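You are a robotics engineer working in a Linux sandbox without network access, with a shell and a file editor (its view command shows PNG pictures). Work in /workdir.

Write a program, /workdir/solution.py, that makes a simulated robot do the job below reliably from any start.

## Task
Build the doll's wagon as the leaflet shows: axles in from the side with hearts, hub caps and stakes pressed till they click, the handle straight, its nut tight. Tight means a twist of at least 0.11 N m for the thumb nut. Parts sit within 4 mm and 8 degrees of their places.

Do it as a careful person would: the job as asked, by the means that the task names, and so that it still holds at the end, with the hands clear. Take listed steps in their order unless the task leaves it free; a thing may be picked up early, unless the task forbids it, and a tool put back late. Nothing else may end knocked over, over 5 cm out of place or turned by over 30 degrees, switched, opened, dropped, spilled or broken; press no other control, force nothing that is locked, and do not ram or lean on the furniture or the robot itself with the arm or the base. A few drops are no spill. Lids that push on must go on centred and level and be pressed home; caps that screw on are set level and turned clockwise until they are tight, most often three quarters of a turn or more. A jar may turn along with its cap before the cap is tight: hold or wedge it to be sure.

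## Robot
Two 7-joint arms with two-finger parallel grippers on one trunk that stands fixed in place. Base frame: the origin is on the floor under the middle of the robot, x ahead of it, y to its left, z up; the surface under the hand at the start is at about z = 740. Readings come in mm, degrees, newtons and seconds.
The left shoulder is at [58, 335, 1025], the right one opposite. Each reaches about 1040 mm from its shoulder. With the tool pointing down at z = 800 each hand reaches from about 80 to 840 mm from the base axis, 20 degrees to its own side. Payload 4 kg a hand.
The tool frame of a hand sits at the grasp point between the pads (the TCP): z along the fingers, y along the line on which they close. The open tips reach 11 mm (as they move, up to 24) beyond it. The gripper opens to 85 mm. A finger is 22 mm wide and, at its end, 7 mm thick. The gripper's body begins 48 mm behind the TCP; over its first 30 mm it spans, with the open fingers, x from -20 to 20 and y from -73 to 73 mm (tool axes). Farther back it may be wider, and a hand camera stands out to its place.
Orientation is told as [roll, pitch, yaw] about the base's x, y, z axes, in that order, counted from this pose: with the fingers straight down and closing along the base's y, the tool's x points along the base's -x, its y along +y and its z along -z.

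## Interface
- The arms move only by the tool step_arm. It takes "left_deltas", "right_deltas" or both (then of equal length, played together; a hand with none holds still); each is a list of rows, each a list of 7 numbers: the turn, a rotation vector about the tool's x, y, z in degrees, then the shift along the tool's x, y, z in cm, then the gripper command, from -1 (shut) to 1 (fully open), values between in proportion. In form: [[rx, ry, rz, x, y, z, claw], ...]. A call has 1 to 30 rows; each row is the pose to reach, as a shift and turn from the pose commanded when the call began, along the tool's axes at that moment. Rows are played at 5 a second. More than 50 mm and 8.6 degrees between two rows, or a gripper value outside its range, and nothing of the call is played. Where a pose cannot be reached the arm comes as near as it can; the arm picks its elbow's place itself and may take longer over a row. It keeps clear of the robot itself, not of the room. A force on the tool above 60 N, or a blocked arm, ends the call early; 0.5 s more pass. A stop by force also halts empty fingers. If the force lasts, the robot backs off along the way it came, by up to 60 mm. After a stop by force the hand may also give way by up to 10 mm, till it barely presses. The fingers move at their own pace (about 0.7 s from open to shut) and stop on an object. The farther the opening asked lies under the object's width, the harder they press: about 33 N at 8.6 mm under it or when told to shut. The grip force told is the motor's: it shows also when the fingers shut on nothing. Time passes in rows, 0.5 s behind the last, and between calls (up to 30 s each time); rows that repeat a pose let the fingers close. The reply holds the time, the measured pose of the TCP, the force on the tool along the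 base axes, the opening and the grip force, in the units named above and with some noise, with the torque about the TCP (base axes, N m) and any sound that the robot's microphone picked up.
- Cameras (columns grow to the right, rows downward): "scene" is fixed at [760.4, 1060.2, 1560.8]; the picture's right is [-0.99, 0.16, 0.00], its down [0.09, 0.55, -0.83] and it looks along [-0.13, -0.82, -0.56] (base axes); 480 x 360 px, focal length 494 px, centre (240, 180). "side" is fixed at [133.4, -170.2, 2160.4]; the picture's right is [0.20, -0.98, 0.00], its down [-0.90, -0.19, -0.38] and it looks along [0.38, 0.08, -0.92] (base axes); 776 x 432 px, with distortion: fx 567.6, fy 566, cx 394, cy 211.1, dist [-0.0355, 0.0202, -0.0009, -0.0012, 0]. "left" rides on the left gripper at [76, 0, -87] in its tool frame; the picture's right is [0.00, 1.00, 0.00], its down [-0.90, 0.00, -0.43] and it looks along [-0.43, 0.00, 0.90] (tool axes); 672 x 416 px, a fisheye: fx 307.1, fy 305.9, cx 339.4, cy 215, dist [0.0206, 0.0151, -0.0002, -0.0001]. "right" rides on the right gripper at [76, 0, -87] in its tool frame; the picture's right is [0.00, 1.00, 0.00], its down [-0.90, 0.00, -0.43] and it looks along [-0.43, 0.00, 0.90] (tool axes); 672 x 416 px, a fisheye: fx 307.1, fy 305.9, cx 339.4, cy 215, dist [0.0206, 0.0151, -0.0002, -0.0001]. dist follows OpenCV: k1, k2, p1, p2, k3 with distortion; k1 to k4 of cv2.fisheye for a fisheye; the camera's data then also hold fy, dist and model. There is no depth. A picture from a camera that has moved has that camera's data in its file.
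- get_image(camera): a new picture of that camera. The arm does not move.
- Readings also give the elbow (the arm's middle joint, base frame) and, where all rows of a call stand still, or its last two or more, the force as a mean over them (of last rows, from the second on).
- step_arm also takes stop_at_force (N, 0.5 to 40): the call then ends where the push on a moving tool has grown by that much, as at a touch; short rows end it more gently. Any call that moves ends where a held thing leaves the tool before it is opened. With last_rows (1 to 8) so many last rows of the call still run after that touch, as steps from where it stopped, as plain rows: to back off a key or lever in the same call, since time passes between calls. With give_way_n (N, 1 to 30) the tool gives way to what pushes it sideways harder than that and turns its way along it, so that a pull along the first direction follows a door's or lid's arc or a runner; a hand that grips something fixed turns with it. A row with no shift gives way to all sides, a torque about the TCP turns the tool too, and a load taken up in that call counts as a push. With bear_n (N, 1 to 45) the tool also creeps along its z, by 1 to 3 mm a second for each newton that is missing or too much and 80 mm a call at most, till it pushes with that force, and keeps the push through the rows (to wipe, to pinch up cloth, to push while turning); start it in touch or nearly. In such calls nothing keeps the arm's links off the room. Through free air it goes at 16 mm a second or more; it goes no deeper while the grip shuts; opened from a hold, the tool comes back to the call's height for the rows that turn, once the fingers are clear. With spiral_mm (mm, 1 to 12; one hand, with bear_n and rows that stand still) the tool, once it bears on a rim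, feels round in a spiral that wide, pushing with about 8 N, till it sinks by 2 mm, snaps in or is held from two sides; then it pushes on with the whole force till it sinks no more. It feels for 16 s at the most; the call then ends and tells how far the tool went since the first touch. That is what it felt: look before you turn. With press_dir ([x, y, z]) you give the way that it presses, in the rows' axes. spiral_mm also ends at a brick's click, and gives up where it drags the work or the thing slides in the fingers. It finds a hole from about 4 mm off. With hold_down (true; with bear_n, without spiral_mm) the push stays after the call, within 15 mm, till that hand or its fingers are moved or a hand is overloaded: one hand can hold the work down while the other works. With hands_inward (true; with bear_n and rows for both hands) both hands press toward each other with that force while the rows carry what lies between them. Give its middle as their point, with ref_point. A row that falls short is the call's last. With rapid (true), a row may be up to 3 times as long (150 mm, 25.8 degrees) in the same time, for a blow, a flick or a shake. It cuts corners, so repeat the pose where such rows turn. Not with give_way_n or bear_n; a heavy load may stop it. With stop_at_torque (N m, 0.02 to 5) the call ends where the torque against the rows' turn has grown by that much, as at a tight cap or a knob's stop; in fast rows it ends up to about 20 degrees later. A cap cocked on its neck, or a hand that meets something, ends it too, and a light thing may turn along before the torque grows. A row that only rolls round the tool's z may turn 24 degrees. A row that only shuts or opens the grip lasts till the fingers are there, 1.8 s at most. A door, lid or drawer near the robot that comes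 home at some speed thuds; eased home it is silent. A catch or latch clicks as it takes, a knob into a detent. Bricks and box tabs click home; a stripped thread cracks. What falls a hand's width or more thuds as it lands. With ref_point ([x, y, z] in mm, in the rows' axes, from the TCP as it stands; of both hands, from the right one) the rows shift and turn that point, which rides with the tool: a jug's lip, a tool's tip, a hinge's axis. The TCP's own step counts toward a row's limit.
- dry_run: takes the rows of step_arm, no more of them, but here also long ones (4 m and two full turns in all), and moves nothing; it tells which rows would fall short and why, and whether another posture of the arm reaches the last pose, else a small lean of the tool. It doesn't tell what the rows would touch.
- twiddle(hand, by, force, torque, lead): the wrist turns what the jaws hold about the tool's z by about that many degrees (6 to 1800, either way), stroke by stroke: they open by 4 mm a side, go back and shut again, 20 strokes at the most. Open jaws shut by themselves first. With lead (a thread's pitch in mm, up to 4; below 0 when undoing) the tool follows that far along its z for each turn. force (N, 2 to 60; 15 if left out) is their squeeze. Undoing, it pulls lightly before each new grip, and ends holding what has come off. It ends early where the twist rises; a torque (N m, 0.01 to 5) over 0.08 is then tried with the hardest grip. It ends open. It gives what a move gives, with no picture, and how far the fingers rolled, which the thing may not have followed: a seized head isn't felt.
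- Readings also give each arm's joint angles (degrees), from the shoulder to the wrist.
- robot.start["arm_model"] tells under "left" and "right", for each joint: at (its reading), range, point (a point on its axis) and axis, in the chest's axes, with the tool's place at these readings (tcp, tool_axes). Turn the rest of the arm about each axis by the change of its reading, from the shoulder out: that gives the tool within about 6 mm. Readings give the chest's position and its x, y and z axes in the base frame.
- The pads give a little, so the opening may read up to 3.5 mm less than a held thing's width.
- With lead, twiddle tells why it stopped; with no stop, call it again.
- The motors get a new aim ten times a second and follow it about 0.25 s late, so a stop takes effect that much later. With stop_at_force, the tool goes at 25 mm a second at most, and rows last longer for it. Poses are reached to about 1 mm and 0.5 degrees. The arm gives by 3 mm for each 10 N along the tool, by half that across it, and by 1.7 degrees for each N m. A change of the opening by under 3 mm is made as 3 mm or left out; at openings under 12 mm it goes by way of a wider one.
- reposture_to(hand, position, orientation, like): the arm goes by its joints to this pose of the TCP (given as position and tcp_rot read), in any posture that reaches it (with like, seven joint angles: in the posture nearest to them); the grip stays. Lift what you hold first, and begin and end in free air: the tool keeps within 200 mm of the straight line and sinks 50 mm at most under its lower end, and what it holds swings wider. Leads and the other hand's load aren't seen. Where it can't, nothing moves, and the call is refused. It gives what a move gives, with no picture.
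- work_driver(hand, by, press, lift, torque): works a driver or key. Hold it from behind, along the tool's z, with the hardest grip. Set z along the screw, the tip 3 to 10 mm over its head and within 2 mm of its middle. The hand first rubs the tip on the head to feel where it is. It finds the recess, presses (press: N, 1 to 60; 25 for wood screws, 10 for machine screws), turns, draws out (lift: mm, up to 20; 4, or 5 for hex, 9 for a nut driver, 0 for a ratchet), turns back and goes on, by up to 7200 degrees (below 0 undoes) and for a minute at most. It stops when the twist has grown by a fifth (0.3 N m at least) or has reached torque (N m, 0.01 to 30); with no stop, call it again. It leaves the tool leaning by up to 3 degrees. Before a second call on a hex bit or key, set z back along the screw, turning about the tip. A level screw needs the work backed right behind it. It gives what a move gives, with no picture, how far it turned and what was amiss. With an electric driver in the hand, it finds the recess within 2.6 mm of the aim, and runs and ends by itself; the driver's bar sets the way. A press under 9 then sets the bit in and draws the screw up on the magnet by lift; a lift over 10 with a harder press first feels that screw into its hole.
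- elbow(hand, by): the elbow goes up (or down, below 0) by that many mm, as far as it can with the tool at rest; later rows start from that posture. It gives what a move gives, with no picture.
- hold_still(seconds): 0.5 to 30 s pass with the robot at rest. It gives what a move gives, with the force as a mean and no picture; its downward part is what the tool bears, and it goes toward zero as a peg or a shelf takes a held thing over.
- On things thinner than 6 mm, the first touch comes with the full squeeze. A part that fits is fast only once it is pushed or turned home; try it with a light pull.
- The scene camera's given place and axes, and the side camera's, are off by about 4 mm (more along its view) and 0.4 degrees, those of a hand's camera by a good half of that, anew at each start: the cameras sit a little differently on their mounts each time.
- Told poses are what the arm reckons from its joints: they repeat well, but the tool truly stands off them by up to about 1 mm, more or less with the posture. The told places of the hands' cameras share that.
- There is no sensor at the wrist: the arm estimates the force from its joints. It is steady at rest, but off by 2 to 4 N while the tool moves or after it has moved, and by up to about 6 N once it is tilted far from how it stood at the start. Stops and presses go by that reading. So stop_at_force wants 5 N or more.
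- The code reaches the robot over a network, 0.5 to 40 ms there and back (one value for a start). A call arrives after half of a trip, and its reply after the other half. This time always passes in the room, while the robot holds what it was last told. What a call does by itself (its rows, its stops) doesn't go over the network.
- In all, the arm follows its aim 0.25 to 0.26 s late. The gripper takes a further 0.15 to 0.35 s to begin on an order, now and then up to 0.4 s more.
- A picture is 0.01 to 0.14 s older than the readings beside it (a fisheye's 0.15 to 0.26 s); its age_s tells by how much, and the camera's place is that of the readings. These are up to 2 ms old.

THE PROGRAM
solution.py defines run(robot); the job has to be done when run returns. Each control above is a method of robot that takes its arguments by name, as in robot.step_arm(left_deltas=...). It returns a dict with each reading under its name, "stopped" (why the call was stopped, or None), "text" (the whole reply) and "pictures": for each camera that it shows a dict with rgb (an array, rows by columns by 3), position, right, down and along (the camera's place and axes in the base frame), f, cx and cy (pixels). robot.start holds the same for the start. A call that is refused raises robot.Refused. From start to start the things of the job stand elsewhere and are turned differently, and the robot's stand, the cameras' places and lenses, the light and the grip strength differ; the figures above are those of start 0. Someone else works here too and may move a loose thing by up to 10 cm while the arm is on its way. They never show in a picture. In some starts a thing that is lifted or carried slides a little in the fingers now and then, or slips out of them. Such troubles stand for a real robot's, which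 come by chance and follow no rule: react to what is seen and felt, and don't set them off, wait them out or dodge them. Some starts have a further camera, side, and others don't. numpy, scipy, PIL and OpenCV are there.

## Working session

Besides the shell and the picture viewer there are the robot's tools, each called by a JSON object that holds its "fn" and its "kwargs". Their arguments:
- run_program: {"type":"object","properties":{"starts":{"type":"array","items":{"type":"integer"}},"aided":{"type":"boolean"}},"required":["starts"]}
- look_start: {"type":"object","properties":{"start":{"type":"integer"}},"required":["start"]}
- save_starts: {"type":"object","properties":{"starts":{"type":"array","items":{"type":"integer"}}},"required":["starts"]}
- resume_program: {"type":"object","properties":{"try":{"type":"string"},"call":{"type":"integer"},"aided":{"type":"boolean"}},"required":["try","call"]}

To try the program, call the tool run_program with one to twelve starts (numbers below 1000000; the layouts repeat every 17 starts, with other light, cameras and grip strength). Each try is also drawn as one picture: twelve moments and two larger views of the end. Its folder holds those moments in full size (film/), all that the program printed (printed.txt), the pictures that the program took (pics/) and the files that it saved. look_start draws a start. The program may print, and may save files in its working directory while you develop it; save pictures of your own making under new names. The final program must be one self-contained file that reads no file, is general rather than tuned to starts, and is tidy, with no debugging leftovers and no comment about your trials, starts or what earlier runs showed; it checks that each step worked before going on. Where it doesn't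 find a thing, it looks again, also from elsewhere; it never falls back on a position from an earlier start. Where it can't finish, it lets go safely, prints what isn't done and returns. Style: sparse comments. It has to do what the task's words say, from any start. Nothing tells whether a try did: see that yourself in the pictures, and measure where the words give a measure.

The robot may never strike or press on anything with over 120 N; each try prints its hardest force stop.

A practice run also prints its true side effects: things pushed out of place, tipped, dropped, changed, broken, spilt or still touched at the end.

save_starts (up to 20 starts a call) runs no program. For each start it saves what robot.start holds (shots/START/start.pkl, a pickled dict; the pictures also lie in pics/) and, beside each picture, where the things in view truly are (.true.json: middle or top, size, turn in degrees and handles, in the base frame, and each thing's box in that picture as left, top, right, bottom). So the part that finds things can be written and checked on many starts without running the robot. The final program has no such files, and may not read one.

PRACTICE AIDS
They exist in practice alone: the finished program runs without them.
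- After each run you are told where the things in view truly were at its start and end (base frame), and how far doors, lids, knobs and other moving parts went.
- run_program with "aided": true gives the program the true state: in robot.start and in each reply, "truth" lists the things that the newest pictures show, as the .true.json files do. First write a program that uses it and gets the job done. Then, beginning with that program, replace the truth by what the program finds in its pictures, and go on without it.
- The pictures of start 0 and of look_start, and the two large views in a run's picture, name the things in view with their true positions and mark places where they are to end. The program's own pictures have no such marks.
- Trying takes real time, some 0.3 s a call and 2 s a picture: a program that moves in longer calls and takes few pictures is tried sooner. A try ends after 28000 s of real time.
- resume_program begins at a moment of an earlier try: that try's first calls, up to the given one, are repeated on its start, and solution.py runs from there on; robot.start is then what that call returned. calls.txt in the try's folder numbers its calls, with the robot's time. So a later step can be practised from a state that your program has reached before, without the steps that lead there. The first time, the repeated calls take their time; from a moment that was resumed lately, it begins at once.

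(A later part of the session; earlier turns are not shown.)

View /workdir/v/a.png

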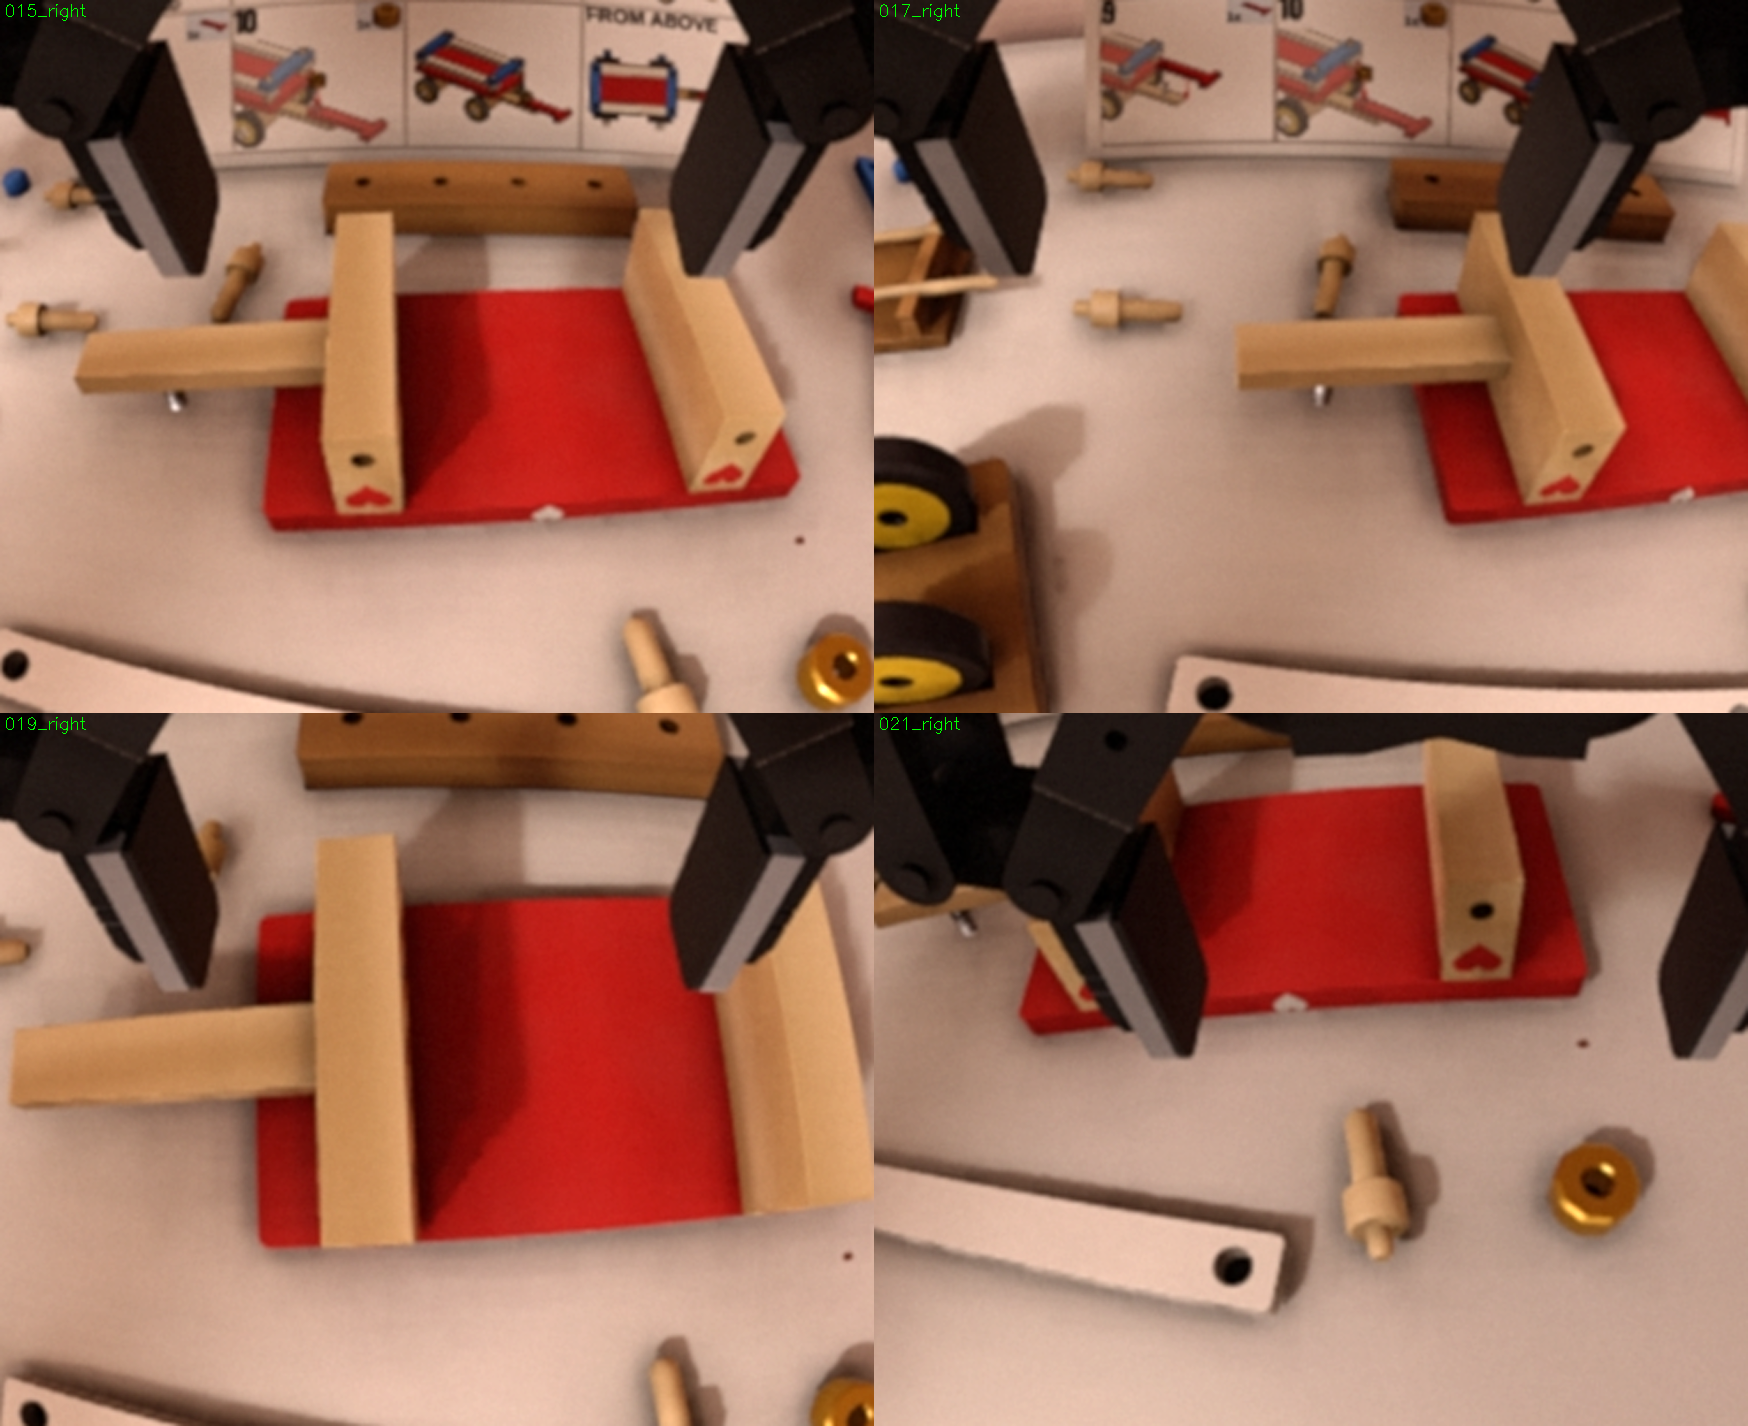

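View /workdir/v/b.png

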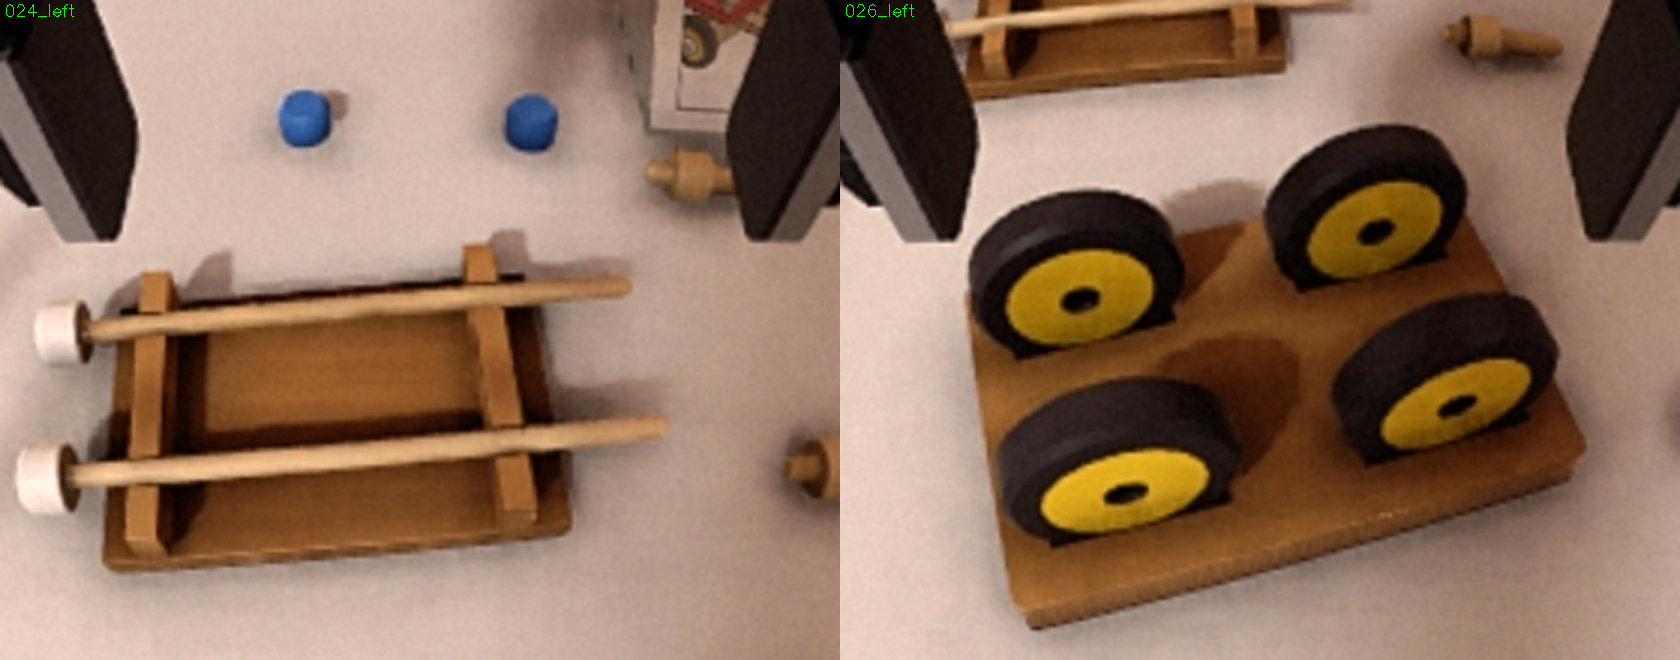

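```bash
cd /workdir; mkdir -p dev; cat > dev/base0.py <<'E'
import numpy as np, cv2, os, sys, time, pickle
from scipy.spatial.transform import Rotation as Rot
R0=np.diag([-1.,1,-1])
def rpy(r,p,y): return Rot.from_euler('xyz',[r,p,y],degrees=True).as_matrix()@R0
def ori(yaw,tilt=0,roll=0):
    return Rot.from_euler('z',yaw,degrees=True).as_matrix()@rpy(roll,-tilt,0)
LOG=[]
class Hand:
    def __init__(s,robot,n):
        s.r=robot;s.n=n;s.g=1;s.yaw=0
        s.p=np.array(robot.start[n+'_position']);s.R=rpy(*robot.start[n+'_tcp_rot'])
    def go(s,p,R,g=None,**kw):
        if g is not None: s.g=g
        p=np.array(p,float)
        while True:
            d=s.R.T@(p-s.p); w=Rot.from_matrix(s.R.T@R).as_rotvec(degrees=True)
            n=int(max(1,np.ceil(np.linalg.norm(d)/40),np.ceil(np.linalg.norm(w)/8)))
            m=min(n,27)
            rows=[[*(w*k/n),*(d*k/n/10),s.g] for k in range(1,m+1)]
            o=s.r.step_arm(**{s.n+'_deltas':rows+[rows[-1]]*2},**kw)
            s.p=s.p+s.R@d*m/n; s.R=s.R@Rot.from_rotvec(w*m/n,degrees=True).as_matrix()
            if m==n: break
        print(s.n,p.round(),o[s.n+'_position'],o[s.n+'_tcp_rot'],o[s.n+'_joint angles'],o[s.n+'_grip_width'],o['stopped'],o['time'])
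        s.o=o
        return o
    def shot(s,tag=''):
        o=s.r.hold_still(seconds=.5)
        pic=s.r.get_image(camera=s.n)['pictures'][s.n]
        LOG.append(dict(hand=s.n,tag=tag,pic=pic,o={k:v for k,v in o.items() if k!='pictures'}))
    def see(s,look,dist,yaw,tilt,roll=0,tag=''):
        R=ori(yaw,tilt,roll)
        c=np.array(look,float)-R@np.array([-.4295,0,.9031])*dist
        s.go(c-R@np.array([76,0,-87]),R); s.shot(tag)
E
cat dev/base0.py > solution.py; cat >> solution.py <<'E'
def run(robot):
    L=Hand(robot,'left');R=Hand(robot,'right')
    L.go([350,350,1050],ori(20))
    for y in (-130,-400):
        for x in ((400,580,740) if y>-200 else (740,580,400)):
            R.go([x,y,1010],ori(0));R.shot('survey')
    C=[600,-80,760]
    R.go([560,-100,1000],ori(0))
    for yaw,tilt,roll in [(0,0,0),(0,25,0),(0,-25,0),(0,-10,20),(0,-10,-20),(-45,-10,0),(-90,-10,0),(-90,15,0),(-135,-25,0),(-180,-25,0),(-90,-25,0)]:
        R.see(C,290,yaw,tilt,roll,'cal')
    R.go([400,-300,1050],ori(0))
    for g in (.5,0,-.3,-.6,-1,1):
        R.go([400,-300,1050],ori(0),g); R.shot('grip')
    for y in (130,330):
        for x in ((400,580,740) if y<200 else (740,580,400)):
            L.go([x,y,1010],ori(0));L.shot('survey')
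    C=[600,120,760]
    L.go([560,100,1000],ori(0))
    for yaw,tilt,roll in [(0,0,0),(0,25,0),(0,-25,0),(0,-10,20),(0,-10,-20),(-45,-10,0),(-90,-10,0),(-90,15,0),(-135,-25,0),(-180,-25,0),(-90,-25,0)]:
        L.see(C,290,yaw,tilt,roll,'cal')
    pickle.dump(LOG,open('log.pkl','wb'))
E
python3 - <<'E'
import pickle,numpy as np
from scipy.spatial.transform import Rotation as Rot
d=pickle.load(open('/workdir/shots/0/start.pkl','rb'))
m=d['arm_model']
def fk(a,q):
    p=np.array(a['tcp']);R=np.array(a['tool_axes']).T
    for i in range(6,-1,-1):
        r=Rot.from_rotvec(np.array(a['axis'][i])*np.radians(q[i]-a['at'][i])).as_matrix();c=np.array(a['point'][i])
        p=c+r@(p-c);R=r@R
    return p+[0,0,1024.7],R
np.set_printoptions(precision=2,suppress=True)
for n in m:
    q=np.array(m[n]['at']);print(n,fk(m[n],q)[0]);q[6]+=10;p,R=fk(m[n],q);print(Rot.from_matrix(R@np.diag([-1,1,-1])).as_euler('xyz',degrees=True))
print(fk(m['right'],[25.8, 58.7, -26.9, 28.7, 45.1, 68.4, 138.3])[0])
E
```

```text
left [ 477.2  260.3 1023.2]
[-0.01 -0.   -9.97]
right [ 520.7 -154.6 1019.8]
[ 0.19 -0.07 10.12]
[ 801.7    19.45 1021.22]
```

```bash
cd /workdir; python3 - <<'E'
s=open('solution.py').read()
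s=s.replace("L.see(C,290,yaw,tilt,roll,'cal')","L.see(C,290,-yaw,tilt,roll,'cal')")
open('solution.py','w').write(s)
E
```

```text
(no output)
```

{"fn": "run_program", "kwargs": {"starts": [0,4,9,15]}}

```text
start 0: the program ran to its end; ended at 133 s after 124 calls; force stops 0; side effects: none; picture: runs/003_start0/film.png
truly, at the start (base frame, mm): doll wagon body middle [614.0, -65.0, 768.0], turned 93.0 degrees; wagon axle middle [657.0, 260.0, 761.0], turned -174.0 degrees; wagon wheel middle [468.0, 244.0, 774.0], turned -74.0 degrees; wagon wheel middle [491.0, 168.0, 774.0], turned -74.0 degrees; wagon axle middle [701.0, 264.0, 761.0], turned -174.0 degrees; wagon wheel middle [522.0, 260.0, 774.0], turned -74.0 degrees; wagon wheel middle [544.0, 183.0, 774.0], turned -74.0 degrees; long side rail middle [481.0, -10.0, 745.0], turned 82.0 degrees; short end rail middle [764.0, -351.0, 745.0], turned 170.0 degrees; long side rail middle [535.0, -422.0, 745.0], turned 41.0 degrees; short end rail middle [796.0, -465.0, 745.0], turned 66.0 degrees; wagon handle middle [627.0, -285.0, 744.0], turned -21.0 degrees; hub cap middle [792.0, 281.0, 746.0], turned -40.0 degrees; hub cap middle [789.0, 204.0, 746.0], turned 96.0 degrees; corner stake middle [659.0, 120.0, 748.0], turned -23.0 degrees; corner stake middle [495.0, -133.0, 748.0], turned -82.0 degrees
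truly, at the end (base frame, mm): doll wagon body middle [614.0, -65.0, 768.0], turned 93.0 degrees; wagon axle middle [657.0, 260.0, 761.0], turned -174.0 degrees; wagon wheel middle [468.0, 244.0, 774.0], turned -74.0 degrees; wagon wheel middle [491.0, 168.0, 774.0], turned -74.0 degrees; wagon axle middle [701.0, 264.0, 761.0], turned -174.0 degrees; wagon wheel middle [522.0, 260.0, 774.0], turned -74.0 degrees; wagon wheel middle [544.0, 183.0, 774.0], turned -74.0 degrees; long side rail middle [481.0, -10.0, 745.0], turned 82.0 degrees; short end rail middle [764.0, -351.0, 745.0], turned 170.0 degrees; long side rail middle [535.0, -422.0, 745.0], turned 41.0 degrees; short end rail middle [796.0, -465.0, 745.0], turned 66.0 degrees; wagon handle middle [627.0, -285.0, 744.0], turned -21.0 degrees; hub cap middle [792.0, 281.0, 746.0], turned -40.0 degrees; hub cap middle [789.0, 204.0, 746.0], turned 96.0 degrees; corner stake middle [659.0, 120.0, 748.0], turned -23.0 degrees; corner stake middle [495.0, -133.0, 748.0], turned -82.0 degrees
 174.1] 17.2 None 71.4
right [ 400. -300. 1050.] [364.2, -300.2, 1048.9] [-0.1, -0.2, 0.2] [-25.1, 1.4, -31.0, 105.0, 0.8, 73.7, 174.1] 0.0 None 73.9
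right [ 400. -300. 1050.] [364.2, -300.2, 1048.9] [-0.1, -0.2, 0.2] [-25.1, 1.4, -31.0, 105.0, 0.8, 73.7, 174.1] 84.8 None 76.8
left [ 400.  130. 1010.] [400.0, 129.8, 1009.7] [0.0, 0.1, 0.0] [-4.4, 20.0, -47.0, 96.1, 15.4, 70.7, 134.0] 85.2 None 79.9
left [ 580.  130. 1010.] [579.9, 130.4, 1009.8] [0.0, 0.0, 0.0] [2.5, 41.3, -40.2, 61.7, 25.4, 85.1, 142.7] 85.2 None 82.8
left [ 740.  130. 1010.] [703.6, 129.9, 1008.9] [0.0, -0.1, 0.0] [16.8, 66.2, -32.8, 2.2, 32.4, 111.9, 161.9] 85.2 None 85.9
left [ 740.  330. 1010.] [704.6, 330.4, 1009.6] [0.0, 0.0, 0.0] [-7.7, 55.0, -33.3, 30.2, 27.1, 98.7, 171.4] 85.2 None 89.1
left [ 580.  330. 1010.] [544.2, 330.3, 1008.4] [0.0, 0.0, 0.0] [-23.8, 30.9, -39.5, 79.3, 19.7, 76.7, 163.7] 85.2 None 91.9
left [ 400.  330. 1010.] [364.1, 330.7, 1008.2] [0.0, 0.0, 0.0] [-47.3, 5.4, -50.3, 110.4, 4.6, 66.2, 175.2] 85.2 None 94.9
left [ 560.  100. 1000.] [524.0, 99.8, 998.6] [0.0, -0.2, 0.0] [2.5, 37.3, -44.9, 73.1, 25.9, 79.5, 134.1] 85.2 None 98.4
left [551. 120. 935.] [515.7, 119.9, 933.9] [0.0, -0.2, 0.0] [-0.6, 38.7, -43.8, 83.9, 27.9, 68.3, 132.7] 85.2 None 99.7
left [482. 120. 898.] [446.3, 120.4, 896.9] [0.0, -25.3, -0.1] [20.7, 20.6, -23.5, 122.4, 55.1, 30.2, 91.9] 85.2 None 102.6
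left [630. 120. 939.] [593.9, 120.0, 938.6] [-0.3, 24.6, -0.5] [12.0, 67.7, -37.6, 21.1, 23.2, 117.2, 152.5] 85.2 None 106.5
left [581.  60. 930.] [544.8, 60.3, 929.3] [19.9, 9.9, -0.1] [26.1, 57.2, -27.7, 44.2, 30.6, 103.3, 137.1] 85.2 None 109.2
left [581. 180. 930.] [545.0, 180.1, 929.3] [-19.8, 9.9, 0.0] [-19.0, 45.7, -45.5, 78.2, 9.4, 69.8, 157.5] 85.2 None 112.1
left [588. 108. 941.] [551.8, 107.6, 940.1] [-0.3, 9.8, 45.1] [4.8, 41.9, -28.0, 70.5, 9.2, 74.1, 105.3] 85.2 None 115.2
left [600. 103. 941.] [563.9, 103.1, 939.7] [-0.2, 10.0, 89.9] [8.8, 36.7, -17.8, 77.4, 1.5, 63.2, 66.6] 85.2 None 118.3
left [600.  28. 916.] [563.9, 27.3, 915.7] [-0.4, -14.9, 90.2] [34.4, 51.1, -6.9, 53.1, 17.1, 85.6, 47.9] 85.2 None 121.1
left [579. 141. 939.] [543.0, 141.7, 937.9] [-0.1, 25.3, 135.0] [2.6, 22.8, -14.7, 106.8, -13.4, 29.7, 40.3] 85.2 None 124.6
left [570. 120. 939.] [534.0, 119.8, 937.9] [0.1, 25.0, -180.0] [60.2, 24.9, 39.8, 107.9, -9.9, 29.8, -18.7] 85.2 None 127.7
left [600. 150. 939.] [563.9, 150.5, 938.0] [-0.3, 25.2, 90.0] [-10.6, 36.5, -26.5, 85.8, -11.2, 56.1, 85.3] 85.2 None 132.0

start 4: the program ran to its end; ended at 134 s after 124 calls; force stops 0; side effects: none; picture: runs/003_start4/film.png
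truly, at the start (base frame, mm): doll wagon body middle [598.0, -77.0, 768.0], turned 90.0 degrees; wagon axle middle [729.0, 286.0, 761.0], turned 166.0 degrees; wagon wheel middle [466.0, 310.0, 774.0], turned -66.0 degrees; wagon wheel middle [499.0, 237.0, 774.0], turned -66.0 degrees; wagon axle middle [772.0, 275.0, 761.0], turned 166.0 degrees; wagon wheel middle [517.0, 333.0, 774.0], turned -66.0 degrees; wagon wheel middle [550.0, 260.0, 774.0], turned -66.0 degrees; long side rail middle [578.0, -317.0, 745.0], turned 9.0 degrees; short end rail middle [797.0, -365.0, 745.0], turned -82.0 degrees; long side rail middle [591.0, -526.0, 745.0], turned 29.0 degrees; short end rail middle [738.0, -322.0, 745.0], turned -97.0 degrees; wagon handle middle [439.0, -148.0, 744.0], turned 125.0 degrees; hub cap middle [588.0, 122.0, 746.0], turned -61.0 degrees; hub cap middle [436.0, 75.0, 746.0], turned -166.0 degrees; corner stake middle [752.0, 130.0, 748.0], turned 15.0 degrees; corner stake middle [467.0, -144.0, 752.0], turned -4.0 degrees
truly, at the end (base frame, mm): doll wagon body middle [598.0, -77.0, 768.0], turned 90.0 degrees; wagon axle middle [729.0, 286.0, 761.0], turned 166.0 degrees; wagon wheel middle [466.0, 310.0, 774.0], turned -66.0 degrees; wagon wheel middle [499.0, 237.0, 774.0], turned -66.0 degrees; wagon axle middle [772.0, 275.0, 761.0], turned 166.0 degrees; wagon wheel middle [517.0, 333.0, 774.0], turned -66.0 degrees; wagon wheel middle [550.0, 260.0, 774.0], turned -66.0 degrees; long side rail middle [578.0, -317.0, 745.0], turned 9.0 degrees; short end rail middle [797.0, -365.0, 745.0], turned -82.0 degrees; long side rail middle [591.0, -526.0, 745.0], turned 29.0 degrees; short end rail middle [738.0, -322.0, 745.0],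 turned -97.0 degrees; wagon handle middle [439.0, -148.0, 744.0], turned 125.0 degrees; hub cap middle [588.0, 122.0, 746.0], turned -61.0 degrees; hub cap middle [436.0, 75.0, 746.0], turned -166.0 degrees; corner stake middle [752.0, 130.0, 748.0], turned 15.0 degrees; corner stake middle [467.0, -144.0, 752.0], turned -4.0 degrees
17.2 None 71.8
right [ 400. -300. 1050.] [364.8, -300.4, 1047.2] [-0.1, -0.2, -0.3] [-26.3, 1.6, -32.2, 105.1, 1.0, 73.4, 173.5] 0.0 None 74.3
right [ 400. -300. 1050.] [364.8, -300.4, 1047.2] [-0.1, -0.2, -0.3] [-26.3, 1.6, -32.2, 105.1, 1.0, 73.4, 173.5] 84.7 None 77.4
left [ 400.  130. 1010.] [399.6, 129.6, 1010.3] [0.1, 0.1, 0.1] [-1.3, 18.9, -42.3, 96.0, 13.3, 70.4, 135.8] 85.1 None 80.6
left [ 580.  130. 1010.] [580.3, 130.2, 1009.7] [0.1, 0.1, 0.2] [4.0, 40.5, -36.4, 61.5, 22.8, 84.6, 144.1] 85.1 None 83.5
left [ 740.  130. 1010.] [703.6, 130.2, 1009.3] [-0.2, 0.0, 0.2] [16.9, 66.5, -29.7, 1.1, 29.3, 112.5, 162.2] 85.1 None 86.6
left [ 740.  330. 1010.] [704.1, 330.3, 1009.3] [-0.2, 0.0, 0.2] [-7.0, 54.3, -29.0, 30.8, 23.2, 97.9, 172.4] 85.1 None 89.8
left [ 580.  330. 1010.] [543.7, 330.2, 1009.2] [-0.1, -0.1, 0.1] [-24.2, 30.9, -40.1, 79.4, 19.7, 76.8, 163.5] 85.1 None 92.6
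left [ 400.  330. 1010.] [364.1, 330.2, 1008.2] [-0.1, -0.1, 0.1] [-48.0, 5.3, -50.8, 110.5, 4.4, 66.0, 175.4] 85.1 None 95.7
left [ 560.  100. 1000.] [524.0, 100.1, 999.0] [-0.1, -0.1, 0.1] [2.3, 37.4, -45.2, 73.1, 25.9, 79.6, 134.0] 85.1 None 99.2
left [551. 120. 935.] [516.0, 120.3, 934.3] [-0.1, -0.1, 0.1] [-0.8, 38.8, -44.1, 83.8, 27.9, 68.5, 132.7] 85.1 None 100.5
left [482. 120. 898.] [446.1, 119.9, 896.8] [-0.2, -25.0, 0.3] [20.3, 20.7, -23.8, 122.2, 54.6, 30.3, 92.3] 85.1 None 103.4
left [630. 120. 939.] [594.2, 119.4, 938.4] [-0.1, 24.4, -0.1] [12.0, 67.6, -37.4, 21.2, 23.1, 117.1, 152.1] 85.1 None 107.3
left [581.  60. 930.] [544.7, 60.5, 930.3] [19.9, 9.7, 0.0] [26.1, 57.1, -27.6, 44.3, 30.6, 103.2, 137.0] 85.1 None 110.0
left [581. 180. 930.] [544.7, 180.0, 929.6] [-20.2, 9.7, 0.1] [-19.4, 45.5, -45.6, 78.6, 9.1, 69.3, 157.6] 85.1 None 113.0
left [588. 108. 941.] [551.5, 107.7, 940.1] [-0.1, 9.9, 44.8] [4.9, 42.1, -27.9, 70.2, 9.2, 74.5, 105.5] 85.1 None 116.1
left [600. 103. 941.] [564.2, 102.4, 939.9] [0.0, 9.8, 90.0] [9.1, 36.9, -17.5, 77.0, 1.6, 63.5, 66.4] 85.1 None 119.2
left [600.  28. 916.] [564.1, 27.8, 916.1] [-0.1, -15.0, 90.0] [34.4, 51.3, -6.9, 52.6, 17.0, 86.2, 48.3] 85.1 None 121.9
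left [579. 141. 939.] [543.3, 141.4, 938.6] [0.0, 25.1, 135.0] [2.7, 22.8, -14.6, 106.5, -13.3, 30.1, 40.2] 85.1 None 125.5
left [570. 120. 939.] [534.3, 120.4, 938.2] [0.3, 25.3, -180.0] [60.2, 24.8, 39.9, 108.2, -10.3, 29.4, -18.2] 85.1 None 128.6
left [600. 150. 939.] [563.8, 150.9, 938.3] [-0.1, 25.0, 90.0] [-10.5, 36.6, -26.4, 85.5, -11.0, 56.5, 85.1] 85.1 None 132.9

start 9: the program ran to its end; ended at 139 s after 124 calls; force stops 0; side effects: none; picture: runs/003_start9/film.png
truly, at the start (base frame, mm): doll wagon body middle [587.0, -76.0, 768.0], turned 89.0 degrees; wagon axle middle [673.0, 170.0, 761.0], turned -176.0 degrees; wagon wheel middle [549.0, 201.0, 774.0], turned -95.0 degrees; wagon wheel middle [542.0, 122.0, 774.0], turned -95.0 degrees; wagon axle middle [717.0, 174.0, 761.0], turned -176.0 degrees; wagon wheel middle [605.0, 197.0, 774.0], turned -95.0 degrees; wagon wheel middle [598.0, 117.0, 774.0], turned -95.0 degrees; long side rail middle [566.0, -486.0, 745.0], turned 3.0 degrees; short end rail middle [751.0, -363.0, 745.0], turned -87.0 degrees; long side rail middle [595.0, -442.0, 745.0], turned 0.0 degrees; short end rail middle [873.0, -391.0, 745.0], turned 86.0 degrees; wagon handle middle [677.0, -310.0, 744.0], turned -81.0 degrees; hub cap middle [420.0, 129.0, 746.0], turned -39.0 degrees; hub cap middle [862.0, 179.0, 746.0], turned -38.0 degrees; corner stake middle [690.0, -165.0, 748.0], turned 90.0 degrees; corner stake middle [908.0, -387.0, 748.0], turned 80.0 degrees
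truly, at the end (base frame, mm): doll wagon body middle [587.0, -76.0, 768.0], turned 89.0 degrees; wagon axle middle [673.0, 170.0, 761.0], turned -176.0 degrees; wagon wheel middle [549.0, 201.0, 774.0], turned -95.0 degrees; wagon wheel middle [542.0, 122.0, 774.0], turned -95.0 degrees; wagon axle middle [717.0, 174.0, 761.0], turned -176.0 degrees; wagon wheel middle [605.0, 197.0, 774.0], turned -95.0 degrees; wagon wheel middle [598.0, 117.0, 774.0], turned -95.0 degrees; long side rail middle [566.0, -486.0, 745.0], turned 3.0 degrees; short end rail middle [751.0, -363.0, 745.0], turned -87.0 degrees; long side rail middle [595.0, -442.0, 745.0], turned 0.0 degrees; short end rail middle [873.0, -391.0, 745.0], turned 86.0 degrees; wagon handle middle [677.0, -310.0, 744.0], turned -81.0 degrees; hub cap middle [420.0, 129.0, 746.0], turned -39.0 degrees; hub cap middle [862.0, 179.0, 746.0], turned -38.0 degrees; corner stake middle [690.0, -165.0, 748.0], turned 90.0 degrees; corner stake middle [908.0, -387.0, 748.0], turned 80.0 degrees
17.2 None 74.4
right [ 400. -300. 1050.] [364.2, -300.6, 1047.6] [0.3, -0.2, 0.0] [-26.3, 1.4, -31.8, 105.1, 0.5, 73.4, 174.4] 0.0 None 77.2
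right [ 400. -300. 1050.] [364.2, -300.6, 1047.6] [0.3, -0.2, 0.0] [-26.3, 1.4, -31.8, 105.1, 0.5, 73.4, 174.4] 84.8 None 80.5
left [ 400.  130. 1010.] [400.1, 129.7, 1009.7] [-0.1, 0.2, -0.2] [0.9, 18.1, -38.8, 96.2, 11.7, 70.0, 137.9] 85.3 None 83.7
left [ 580.  130. 1010.] [579.9, 130.0, 1009.7] [0.1, 0.0, -0.1] [5.3, 39.7, -33.4, 61.8, 20.8, 83.9, 145.6] 85.3 None 86.7
left [ 740.  130. 1010.] [703.8, 129.8, 1008.8] [0.0, -0.2, -0.1] [16.9, 66.2, -27.1, 1.9, 26.9, 112.0, 162.3] 85.3 None 89.9
left [ 740.  330. 1010.] [703.7, 329.8, 1009.2] [0.1, -0.1, -0.1] [-5.9, 53.6, -24.0, 31.2, 19.4, 97.3, 173.8] 85.3 None 93.2
left [ 580.  330. 1010.] [544.1, 330.4, 1008.2] [0.1, 0.0, -0.1] [-23.5, 30.7, -39.0, 79.3, 19.4, 76.6, 164.1] 85.3 None 96.2
left [ 400.  330. 1010.] [364.2, 330.5, 1008.4] [0.0, -0.1, -0.1] [-48.5, 5.4, -51.6, 110.5, 4.7, 66.1, 175.2] 85.3 None 99.4
left [ 560.  100. 1000.] [524.0, 99.5, 998.5] [0.1, 0.0, -0.1] [2.4, 37.7, -45.4, 72.9, 26.3, 79.9, 134.0] 85.3 None 103.0
left [551. 120. 935.] [515.1, 120.1, 933.8] [0.1, 0.0, -0.1] [-0.7, 39.0, -44.4, 83.9, 28.3, 68.7, 132.5] 85.3 None 104.3
left [482. 120. 898.] [446.6, 120.4, 896.5] [-0.2, -25.2, -0.1] [21.0, 20.6, -22.9, 122.4, 54.7, 29.9, 92.4] 85.3 None 107.3
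left [630. 120. 939.] [594.2, 119.7, 938.2] [-0.1, 24.9, -0.2] [12.3, 68.2, -37.0, 20.0, 22.9, 118.0, 152.6] 85.3 None 111.3
left [581.  60. 930.] [544.5, 60.5, 929.9] [19.9, 9.7, -0.1] [26.0, 57.1, -28.0, 44.4, 31.0, 103.2, 136.8] 85.3 None 114.1
left [581. 180. 930.] [544.4, 179.7, 929.4] [-20.0, 9.7, 0.0] [-19.4, 45.6, -46.0, 78.6, 9.7, 69.5, 157.2] 85.3 None 117.2
left [588. 108. 941.] [551.7, 108.0, 939.7] [-0.2, 9.8, 44.8] [4.7, 42.2, -28.4, 70.3, 9.6, 74.4, 105.3] 85.3 None 120.4
left [600. 103. 941.] [563.6, 103.1, 940.1] [-0.2, 10.0, 89.9] [8.6, 36.7, -18.1, 77.5, 1.8, 63.1, 66.3] 85.3 None 123.6
left [600.  28. 916.] [563.8, 27.7, 915.7] [0.0, -15.0, 90.1] [34.2, 51.4, -7.3, 52.5, 17.3, 86.3, 48.1] 85.3 None 126.4
left [579. 141. 939.] [543.1, 141.3, 938.8] [-0.2, 25.0, 134.9] [2.8, 22.8, -14.7, 106.5, -12.6, 30.0, 39.4] 85.3 None 130.1
left [570. 120. 939.] [534.2, 120.0, 938.2] [-0.1, 25.4, 179.8] [60.6, 24.9, 40.2, 108.2, -9.9, 29.3, -18.6] 85.3 None 133.3
left [600. 150. 939.] [564.1, 149.8, 938.0] [-0.2, 24.8, 89.9] [-10.3, 36.6, -26.4, 85.5, -10.8, 56.4, 85.0] 85.3 None 137.7

start 15: the program ran to its end; ended at 131 s after 124 calls; force stops 0; side effects: none; picture: runs/003_start15/film.png
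truly, at the start (base frame, mm): doll wagon body middle [643.0, 60.0, 768.0], turned 95.0 degrees; wagon axle middle [659.0, 331.0, 761.0], turned -178.0 degrees; wagon wheel middle [528.0, 437.0, 774.0], turned -107.0 degrees; wagon wheel middle [505.0, 361.0, 774.0], turned -107.0 degrees; wagon axle middle [703.0, 332.0, 761.0], turned -178.0 degrees; wagon wheel middle [582.0, 421.0, 774.0], turned -107.0 degrees; wagon wheel middle [559.0, 345.0, 774.0], turned -107.0 degrees; long side rail middle [865.0, -311.0, 745.0], turned -137.0 degrees; short end rail middle [670.0, -183.0, 745.0], turned -167.0 degrees; long side rail middle [450.0, -42.0, 745.0], turned -25.0 degrees; short end rail middle [473.0, -216.0, 745.0], turned 32.0 degrees; wagon handle middle [450.0, 163.0, 744.0], turned 132.0 degrees; hub cap middle [751.0, 222.0, 746.0], turned -136.0 degrees; hub cap middle [563.0, 249.0, 746.0], turned -100.0 degrees; corner stake middle [480.0, -9.0, 748.0], turned -153.0 degrees; corner stake middle [577.0, 231.0, 748.0], turned -84.0 degrees
truly, at the end (base frame, mm): doll wagon body middle [643.0, 60.0, 768.0], turned 95.0 degrees; wagon axle middle [659.0, 331.0, 761.0], turned -178.0 degrees; wagon wheel middle [528.0, 437.0, 774.0], turned -107.0 degrees; wagon wheel middle [505.0, 361.0, 774.0], turned -107.0 degrees; wagon axle middle [703.0, 332.0, 761.0], turned -178.0 degrees; wagon wheel middle [582.0, 421.0, 774.0], turned -107.0 degrees; wagon wheel middle [559.0, 345.0, 774.0], turned -107.0 degrees; long side rail middle [865.0, -311.0, 745.0], turned -137.0 degrees; short end rail middle [670.0, -183.0, 745.0], turned -167.0 degrees; long side rail middle [450.0, -42.0, 745.0], turned -25.0 degrees; short end rail middle [473.0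, -216.0, 745.0], turned 32.0 degrees; wagon handle middle [450.0, 163.0, 744.0], turned 132.0 degrees; hub cap middle [751.0, 222.0, 746.0], turned -136.0 degrees; hub cap middle [563.0, 249.0, 746.0], turned -100.0 degrees; corner stake middle [480.0, -9.0, 748.0], turned -153.0 degrees; corner stake middle [577.0, 231.0, 748.0], turned -84.0 degrees
7.8
right [ 400. -300. 1050.] [700.2, -203.2, 910.9] [19.9, 17.8, -82.9] [-20.5, 48.9, -45.1, 77.9, 22.9, 43.0, 73.2] 0.0 None 70.4
right [ 400. -300. 1050.] [700.2, -203.2, 910.9] [19.9, 17.8, -82.9] [-20.5, 48.9, -45.1, 77.9, 22.9, 43.0, 73.2] 84.8 None 73.4
left [ 400.  130. 1010.] [399.8, 128.9, 1009.5] [0.0, -0.1, 0.2] [-10.2, 23.2, -57.1, 95.9, 20.3, 72.0, 128.6] 85.3 None 76.6
left [ 580.  130. 1010.] [580.4, 129.7, 1010.7] [0.0, -0.2, 0.2] [-0.4, 43.3, -48.4, 61.6, 31.1, 86.7, 139.0] 85.3 None 79.6
left [ 740.  130. 1010.] [705.0, 130.0, 1011.0] [-0.1, -0.4, 0.2] [17.1, 66.6, -39.5, 1.1, 39.3, 112.2, 162.0] 85.3 None 82.8
left [ 740.  330. 1010.] [705.2, 330.2, 1010.8] [-0.1, -0.4, 0.2] [-9.5, 56.0, -42.1, 30.7, 34.3, 99.3, 169.0] 85.3 None 86.0
left [ 580.  330. 1010.] [544.8, 329.7, 1009.1] [-0.1, -0.4, 0.2] [-31.1, 35.5, -55.1, 79.3, 29.0, 79.5, 156.0] 85.3 None 89.0
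left [ 400.  330. 1010.] [365.1, 329.6, 1007.5] [-0.1, -0.4, 0.2] [-63.9, 9.9, -71.5, 110.4, 10.2, 66.3, 168.4] 85.3 None 92.0
left [ 560.  100. 1000.] [525.1, 99.5, 999.0] [-0.1, -0.4, 0.2] [-0.6, 39.8, -52.5, 72.9, 31.1, 81.3, 130.3] 85.3 None 95.6
left [551. 120. 935.] [517.3, 120.2, 934.1] [-0.1, -0.4, 0.2] [-3.9, 41.3, -51.2, 83.7, 33.3, 70.5, 128.5] 85.3 None 96.9
left [482. 120. 898.] [448.2, 119.5, 896.7] [-0.1, -25.4, -0.1] [14.5, 22.3, -31.7, 122.0, 59.8, 33.1, 87.8] 85.3 None 99.8
left [630. 120. 939.] [596.1, 120.0, 939.4] [-0.2, 24.4, -0.1] [12.6, 67.6, -34.2, 20.2, 20.5, 117.4, 153.2] 85.3 None 103.8
left [581.  60. 930.] [546.8, 59.5, 929.6] [19.9, 9.6, -0.2] [26.2, 57.3, -27.6, 43.9, 30.9, 103.2, 137.2] 85.3 None 106.6
left [581. 180. 930.] [546.3, 179.3, 929.4] [-20.0, 9.4, -0.1] [-19.1, 45.6, -45.7, 78.4, 9.5, 69.3, 157.6] 85.3 None 109.6
left [588. 108. 941.] [553.2, 107.3, 940.6] [-0.6, 9.7, 44.8] [4.7, 41.9, -28.1, 70.5, 9.3, 73.9, 105.5] 85.3 None 112.8
left [600. 103. 941.] [565.7, 102.1, 940.7] [-0.3, 10.0, 89.9] [8.9, 36.8, -17.8, 77.1, 1.7, 63.2, 66.5] 85.3 None 116.0
left [600.  28. 916.] [565.8, 27.3, 916.4] [-0.6, -14.7, 90.2] [34.3, 51.1, -6.9, 52.9, 17.2, 85.5, 48.0] 85.3 None 118.8
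left [579. 141. 939.] [544.8, 140.8, 938.7] [-0.5, 25.3, 134.9] [3.0, 22.8, -14.5, 106.6, -12.9, 29.5, 39.7] 85.3 None 122.4
left [570. 120. 939.] [535.7, 120.0, 938.9] [0.1, 25.7, -180.0] [61.7, 25.2, 41.9, 108.3, -11.6, 29.1, -17.1] 85.3 None 125.6
left [600. 150. 939.] [565.2, 149.9, 939.0] [-0.4, 25.3, 89.9] [-10.2, 36.4, -25.8, 85.6, -11.8, 56.2, 85.8] 85.3 None 130.0
```

```bash
cd /workdir; ls runs; cat runs/003_start0/printed.txt
```

```text
002_start0
003_start0
003_start15
003_start4
003_start9
left [ 350.  350. 1050.] [350.1, 349.4, 1050.3] [-0.1, -0.1, 20.0] [-38.6, -1.0, -33.4, 106.6, -0.7, 74.0, 165.4] 85.2 None 1.8
right [ 400. -130. 1010.] [400.1, -131.1, 1009.7] [0.2, 0.0, 0.1] [-3.6, 19.3, -45.2, 96.4, 14.3, 70.2, 135.4] 85.2 None 3.5
right [ 580. -130. 1010.] [579.7, -130.5, 1009.9] [0.2, 0.0, 0.1] [2.9, 40.8, -38.8, 62.0, 24.1, 84.5, 143.5] 85.2 None 6.4
right [ 740. -130. 1010.] [704.1, -130.6, 1009.7] [0.2, -0.1, 0.2] [16.7, 66.2, -31.6, 1.8, 31.0, 112.1, 162.3] 85.2 None 9.8
right [ 740. -400. 1010.] [704.4, -400.8, 1009.6] [0.0, -0.2, 0.0] [-15.5, 57.3, -44.7, 28.6, 37.0, 100.6, 175.5] 85.2 None 13.6
right [ 580. -400. 1010.] [544.0, -400.4, 1008.6] [0.0, -0.2, 0.0] [-37.7, 35.2, -52.3, 78.2, 27.7, 79.5, 165.9] 85.2 None 16.5
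right [ 400. -400. 1010.] [364.2, -400.8, 1008.5] [0.0, -0.2, 0.1] [-79.3, 18.9, -82.8, 109.0, 20.1, 69.5, 169.7] 85.2 None 19.4
right [ 560. -100. 1000.] [524.5, -100.3, 998.7] [0.0, -0.2, 0.0] [-1.9, 41.1, -56.0, 72.8, 33.4, 82.5, 128.9] 85.2 None 23.1
right [551. -80. 935.] [515.3, -80.2, 933.8] [0.0, -0.1, 0.0] [0.6, 44.4, -53.5, 79.9, 36.1, 73.4, 123.8] 85.2 None 24.4
right [482. -80. 898.] [446.5, -80.8, 896.7] [-0.1, -25.2, 0.0] [17.3, 26.1, -36.0, 117.3, 60.2, 39.5, 84.0] 85.2 None 27.2
right [630. -80. 939.] [593.6, -81.6, 940.1] [0.8, 23.1, -0.2] [17.3, 67.8, -24.1, 16.9, 11.0, 117.1, 152.1] 85.2 None 31.8
right [ 581. -140.  930.] [544.7, -140.6, 930.0] [20.0, 10.0, -0.2] [-9.9, 43.0, -34.8, 77.3, 0.9, 68.3, 160.0] 85.2 None 34.8
right [581. -20. 930.] [545.0, -20.9, 929.5] [-20.0, 9.7, 0.0] [33.2, 60.8, -18.2, 33.8, 24.3, 107.4, 139.6] 85.2 None 37.7
right [588. -68. 941.] [551.5, -68.3, 940.2] [0.3, 9.8, -44.9] [13.0, 42.5, -20.0, 67.0, 4.0, 74.9, 105.6] 85.2 None 41.0
right [600. -63. 941.] [564.6, -63.5, 939.6] [0.1, 10.3, -89.9] [17.9, 37.7, -8.5, 74.2, -4.6, 64.2, 67.5] 85.2 None 44.1
right [600.  12. 916.] [564.1, 11.7, 915.7] [0.2, -15.0, -90.2] [40.4, 55.4, 1.6, 43.6, 10.4, 90.6, 49.6] 85.2 None 46.9
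right [ 579. -101.  939.] [543.1, -101.9, 938.3] [0.2, 25.2, -134.9] [15.6, 23.3, -4.7, 104.8, -17.3, 30.1, 38.9] 85.2 None 50.4
right [570. -80. 939.] [534.2, -81.1, 938.9] [0.2, 25.4, -179.9] [67.5, 28.9, 45.5, 104.1, -14.3, 32.7, -19.2] 85.2 None 53.5
right [ 600. -110.  939.] [564.4, -110.7, 938.5] [0.2, 25.0, -90.0] [-0.9, 35.7, -17.7, 84.6, -17.0, 56.1, 85.8] 85.2 None 57.8
right [ 400. -300. 1050.] [364.2, -300.3, 1048.9] [-0.1, -0.2, 0.2] [-25.1, 1.3, -31.0, 105.0, 0.8, 73.7, 174.1] 85.2 None 62.1
right [ 400. -300. 1050.] [364.2, -300.2, 1049.0] [-0.1, -0.2, 0.2] [-25.1, 1.3, -31.0, 105.0, 0.8, 73.7, 174.1] 64.4 None 63.6
right [ 400. -300. 1050.] [364.2, -300.2, 1048.9] [-0.1, -0.2, 0.2] [-25.1, 1.4, -31.0, 105.0, 0.8, 73.7, 174.1] 42.3 None 66.3
right [ 400. -300. 1050.] [364.2, -300.2, 1048.9] [-0.1, -0.2, 0.2] [-25.1, 1.4, -31.0, 105.0, 0.8, 73.7, 174.1] 30.4 None 68.8
right [ 400. -300. 1050.] [364.2, -300.2, 1048.9] [-0.1, -0.2, 0.2] [-25.1, 1.4, -31.0, 105.0, 0.8, 73.7, 174.1] 17.2 None 71.4
right [ 400. -300. 1050.] [364.2, -300.2, 1048.9] [-0.1, -0.2, 0.2] [-25.1, 1.4, -31.0, 105.0, 0.8, 73.7, 174.1] 0.0 None 73.9
right [ 400. -300. 1050.] [364.2, -300.2, 1048.9] [-0.1, -0.2, 0.2] [-25.1, 1.4, -31.0, 105.0, 0.8, 73.7, 174.1] 84.8 None 76.8
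left [ 400.  130. 1010.] [400.0, 129.8, 1009.7] [0.0, 0.1, 0.0] [-4.4, 20.0, -47.0, 96.1, 15.4, 70.7, 134.0] 85.2 None 79.9
left [ 580.  130. 1010.] [579.9, 130.4, 1009.8] [0.0, 0.0, 0.0] [2.5, 41.3, -40.2, 61.7, 25.4, 85.1, 142.7] 85.2 None 82.8
left [ 740.  130. 1010.] [703.6, 129.9, 1008.9] [0.0, -0.1, 0.0] [16.8, 66.2, -32.8, 2.2, 32.4, 111.9, 161.9] 85.2 None 85.9
left [ 740.  330. 1010.] [704.6, 330.4, 1009.6] [0.0, 0.0, 0.0] [-7.7, 55.0, -33.3, 30.2, 27.1, 98.7, 171.4] 85.2 None 89.1
left [ 580.  330. 1010.] [544.2, 330.3, 1008.4] [0.0, 0.0, 0.0] [-23.8, 30.9, -39.5, 79.3, 19.7, 76.7, 163.7] 85.2 None 91.9
left [ 400.  330. 1010.] [364.1, 330.7, 1008.2] [0.0, 0.0, 0.0] [-47.3, 5.4, -50.3, 110.4, 4.6, 66.2, 175.2] 85.2 None 94.9
left [ 560.  100. 1000.] [524.0, 99.8, 998.6] [0.0, -0.2, 0.0] [2.5, 37.3, -44.9, 73.1, 25.9, 79.5, 134.1] 85.2 None 98.4
left [551. 120. 935.] [515.7, 119.9, 933.9] [0.0, -0.2, 0.0] [-0.6, 38.7, -43.8, 83.9, 27.9, 68.3, 132.7] 85.2 None 99.7
left [482. 120. 898.] [446.3, 120.4, 896.9] [0.0, -25.3, -0.1] [20.7, 20.6, -23.5, 122.4, 55.1, 30.2, 91.9] 85.2 None 102.6
left [630. 120. 939.] [593.9, 120.0, 938.6] [-0.3, 24.6, -0.5] [12.0, 67.7, -37.6, 21.1, 23.2, 117.2, 152.5] 85.2 None 106.5
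left [581.  60. 930.] [544.8, 60.3, 929.3] [19.9, 9.9, -0.1] [26.1, 57.2, -27.7, 44.2, 30.6, 103.3, 137.1] 85.2 None 109.2
left [581. 180. 930.] [545.0, 180.1, 929.3] [-19.8, 9.9, 0.0] [-19.0, 45.7, -45.5, 78.2, 9.4, 69.8, 157.5] 85.2 None 112.1
left [588. 108. 941.] [551.8, 107.6, 940.1] [-0.3, 9.8, 45.1] [4.8, 41.9, -28.0, 70.5, 9.2, 74.1, 105.3] 85.2 None 115.2
left [600. 103. 941.] [563.9, 103.1, 939.7] [-0.2, 10.0, 89.9] [8.8, 36.7, -17.8, 77.4, 1.5, 63.2, 66.6] 85.2 None 118.3
left [600.  28. 916.] [563.9, 27.3, 915.7] [-0.4, -14.9, 90.2] [34.4, 51.1, -6.9, 53.1, 17.1, 85.6, 47.9] 85.2 None 121.1
left [579. 141. 939.] [543.0, 141.7, 937.9] [-0.1, 25.3, 135.0] [2.6, 22.8, -14.7, 106.8, -13.4, 29.7, 40.3] 85.2 None 124.6
left [570. 120. 939.] [534.0, 119.8, 937.9] [0.1, 25.0, -180.0] [60.2, 24.9, 39.8, 107.9, -9.9, 29.8, -18.7] 85.2 None 127.7
left [600. 150. 939.] [563.9, 150.5, 938.0] [-0.3, 25.2, 90.0] [-10.6, 36.5, -26.5, 85.8, -11.2, 56.1, 85.3] 85.2 None 132.0
```

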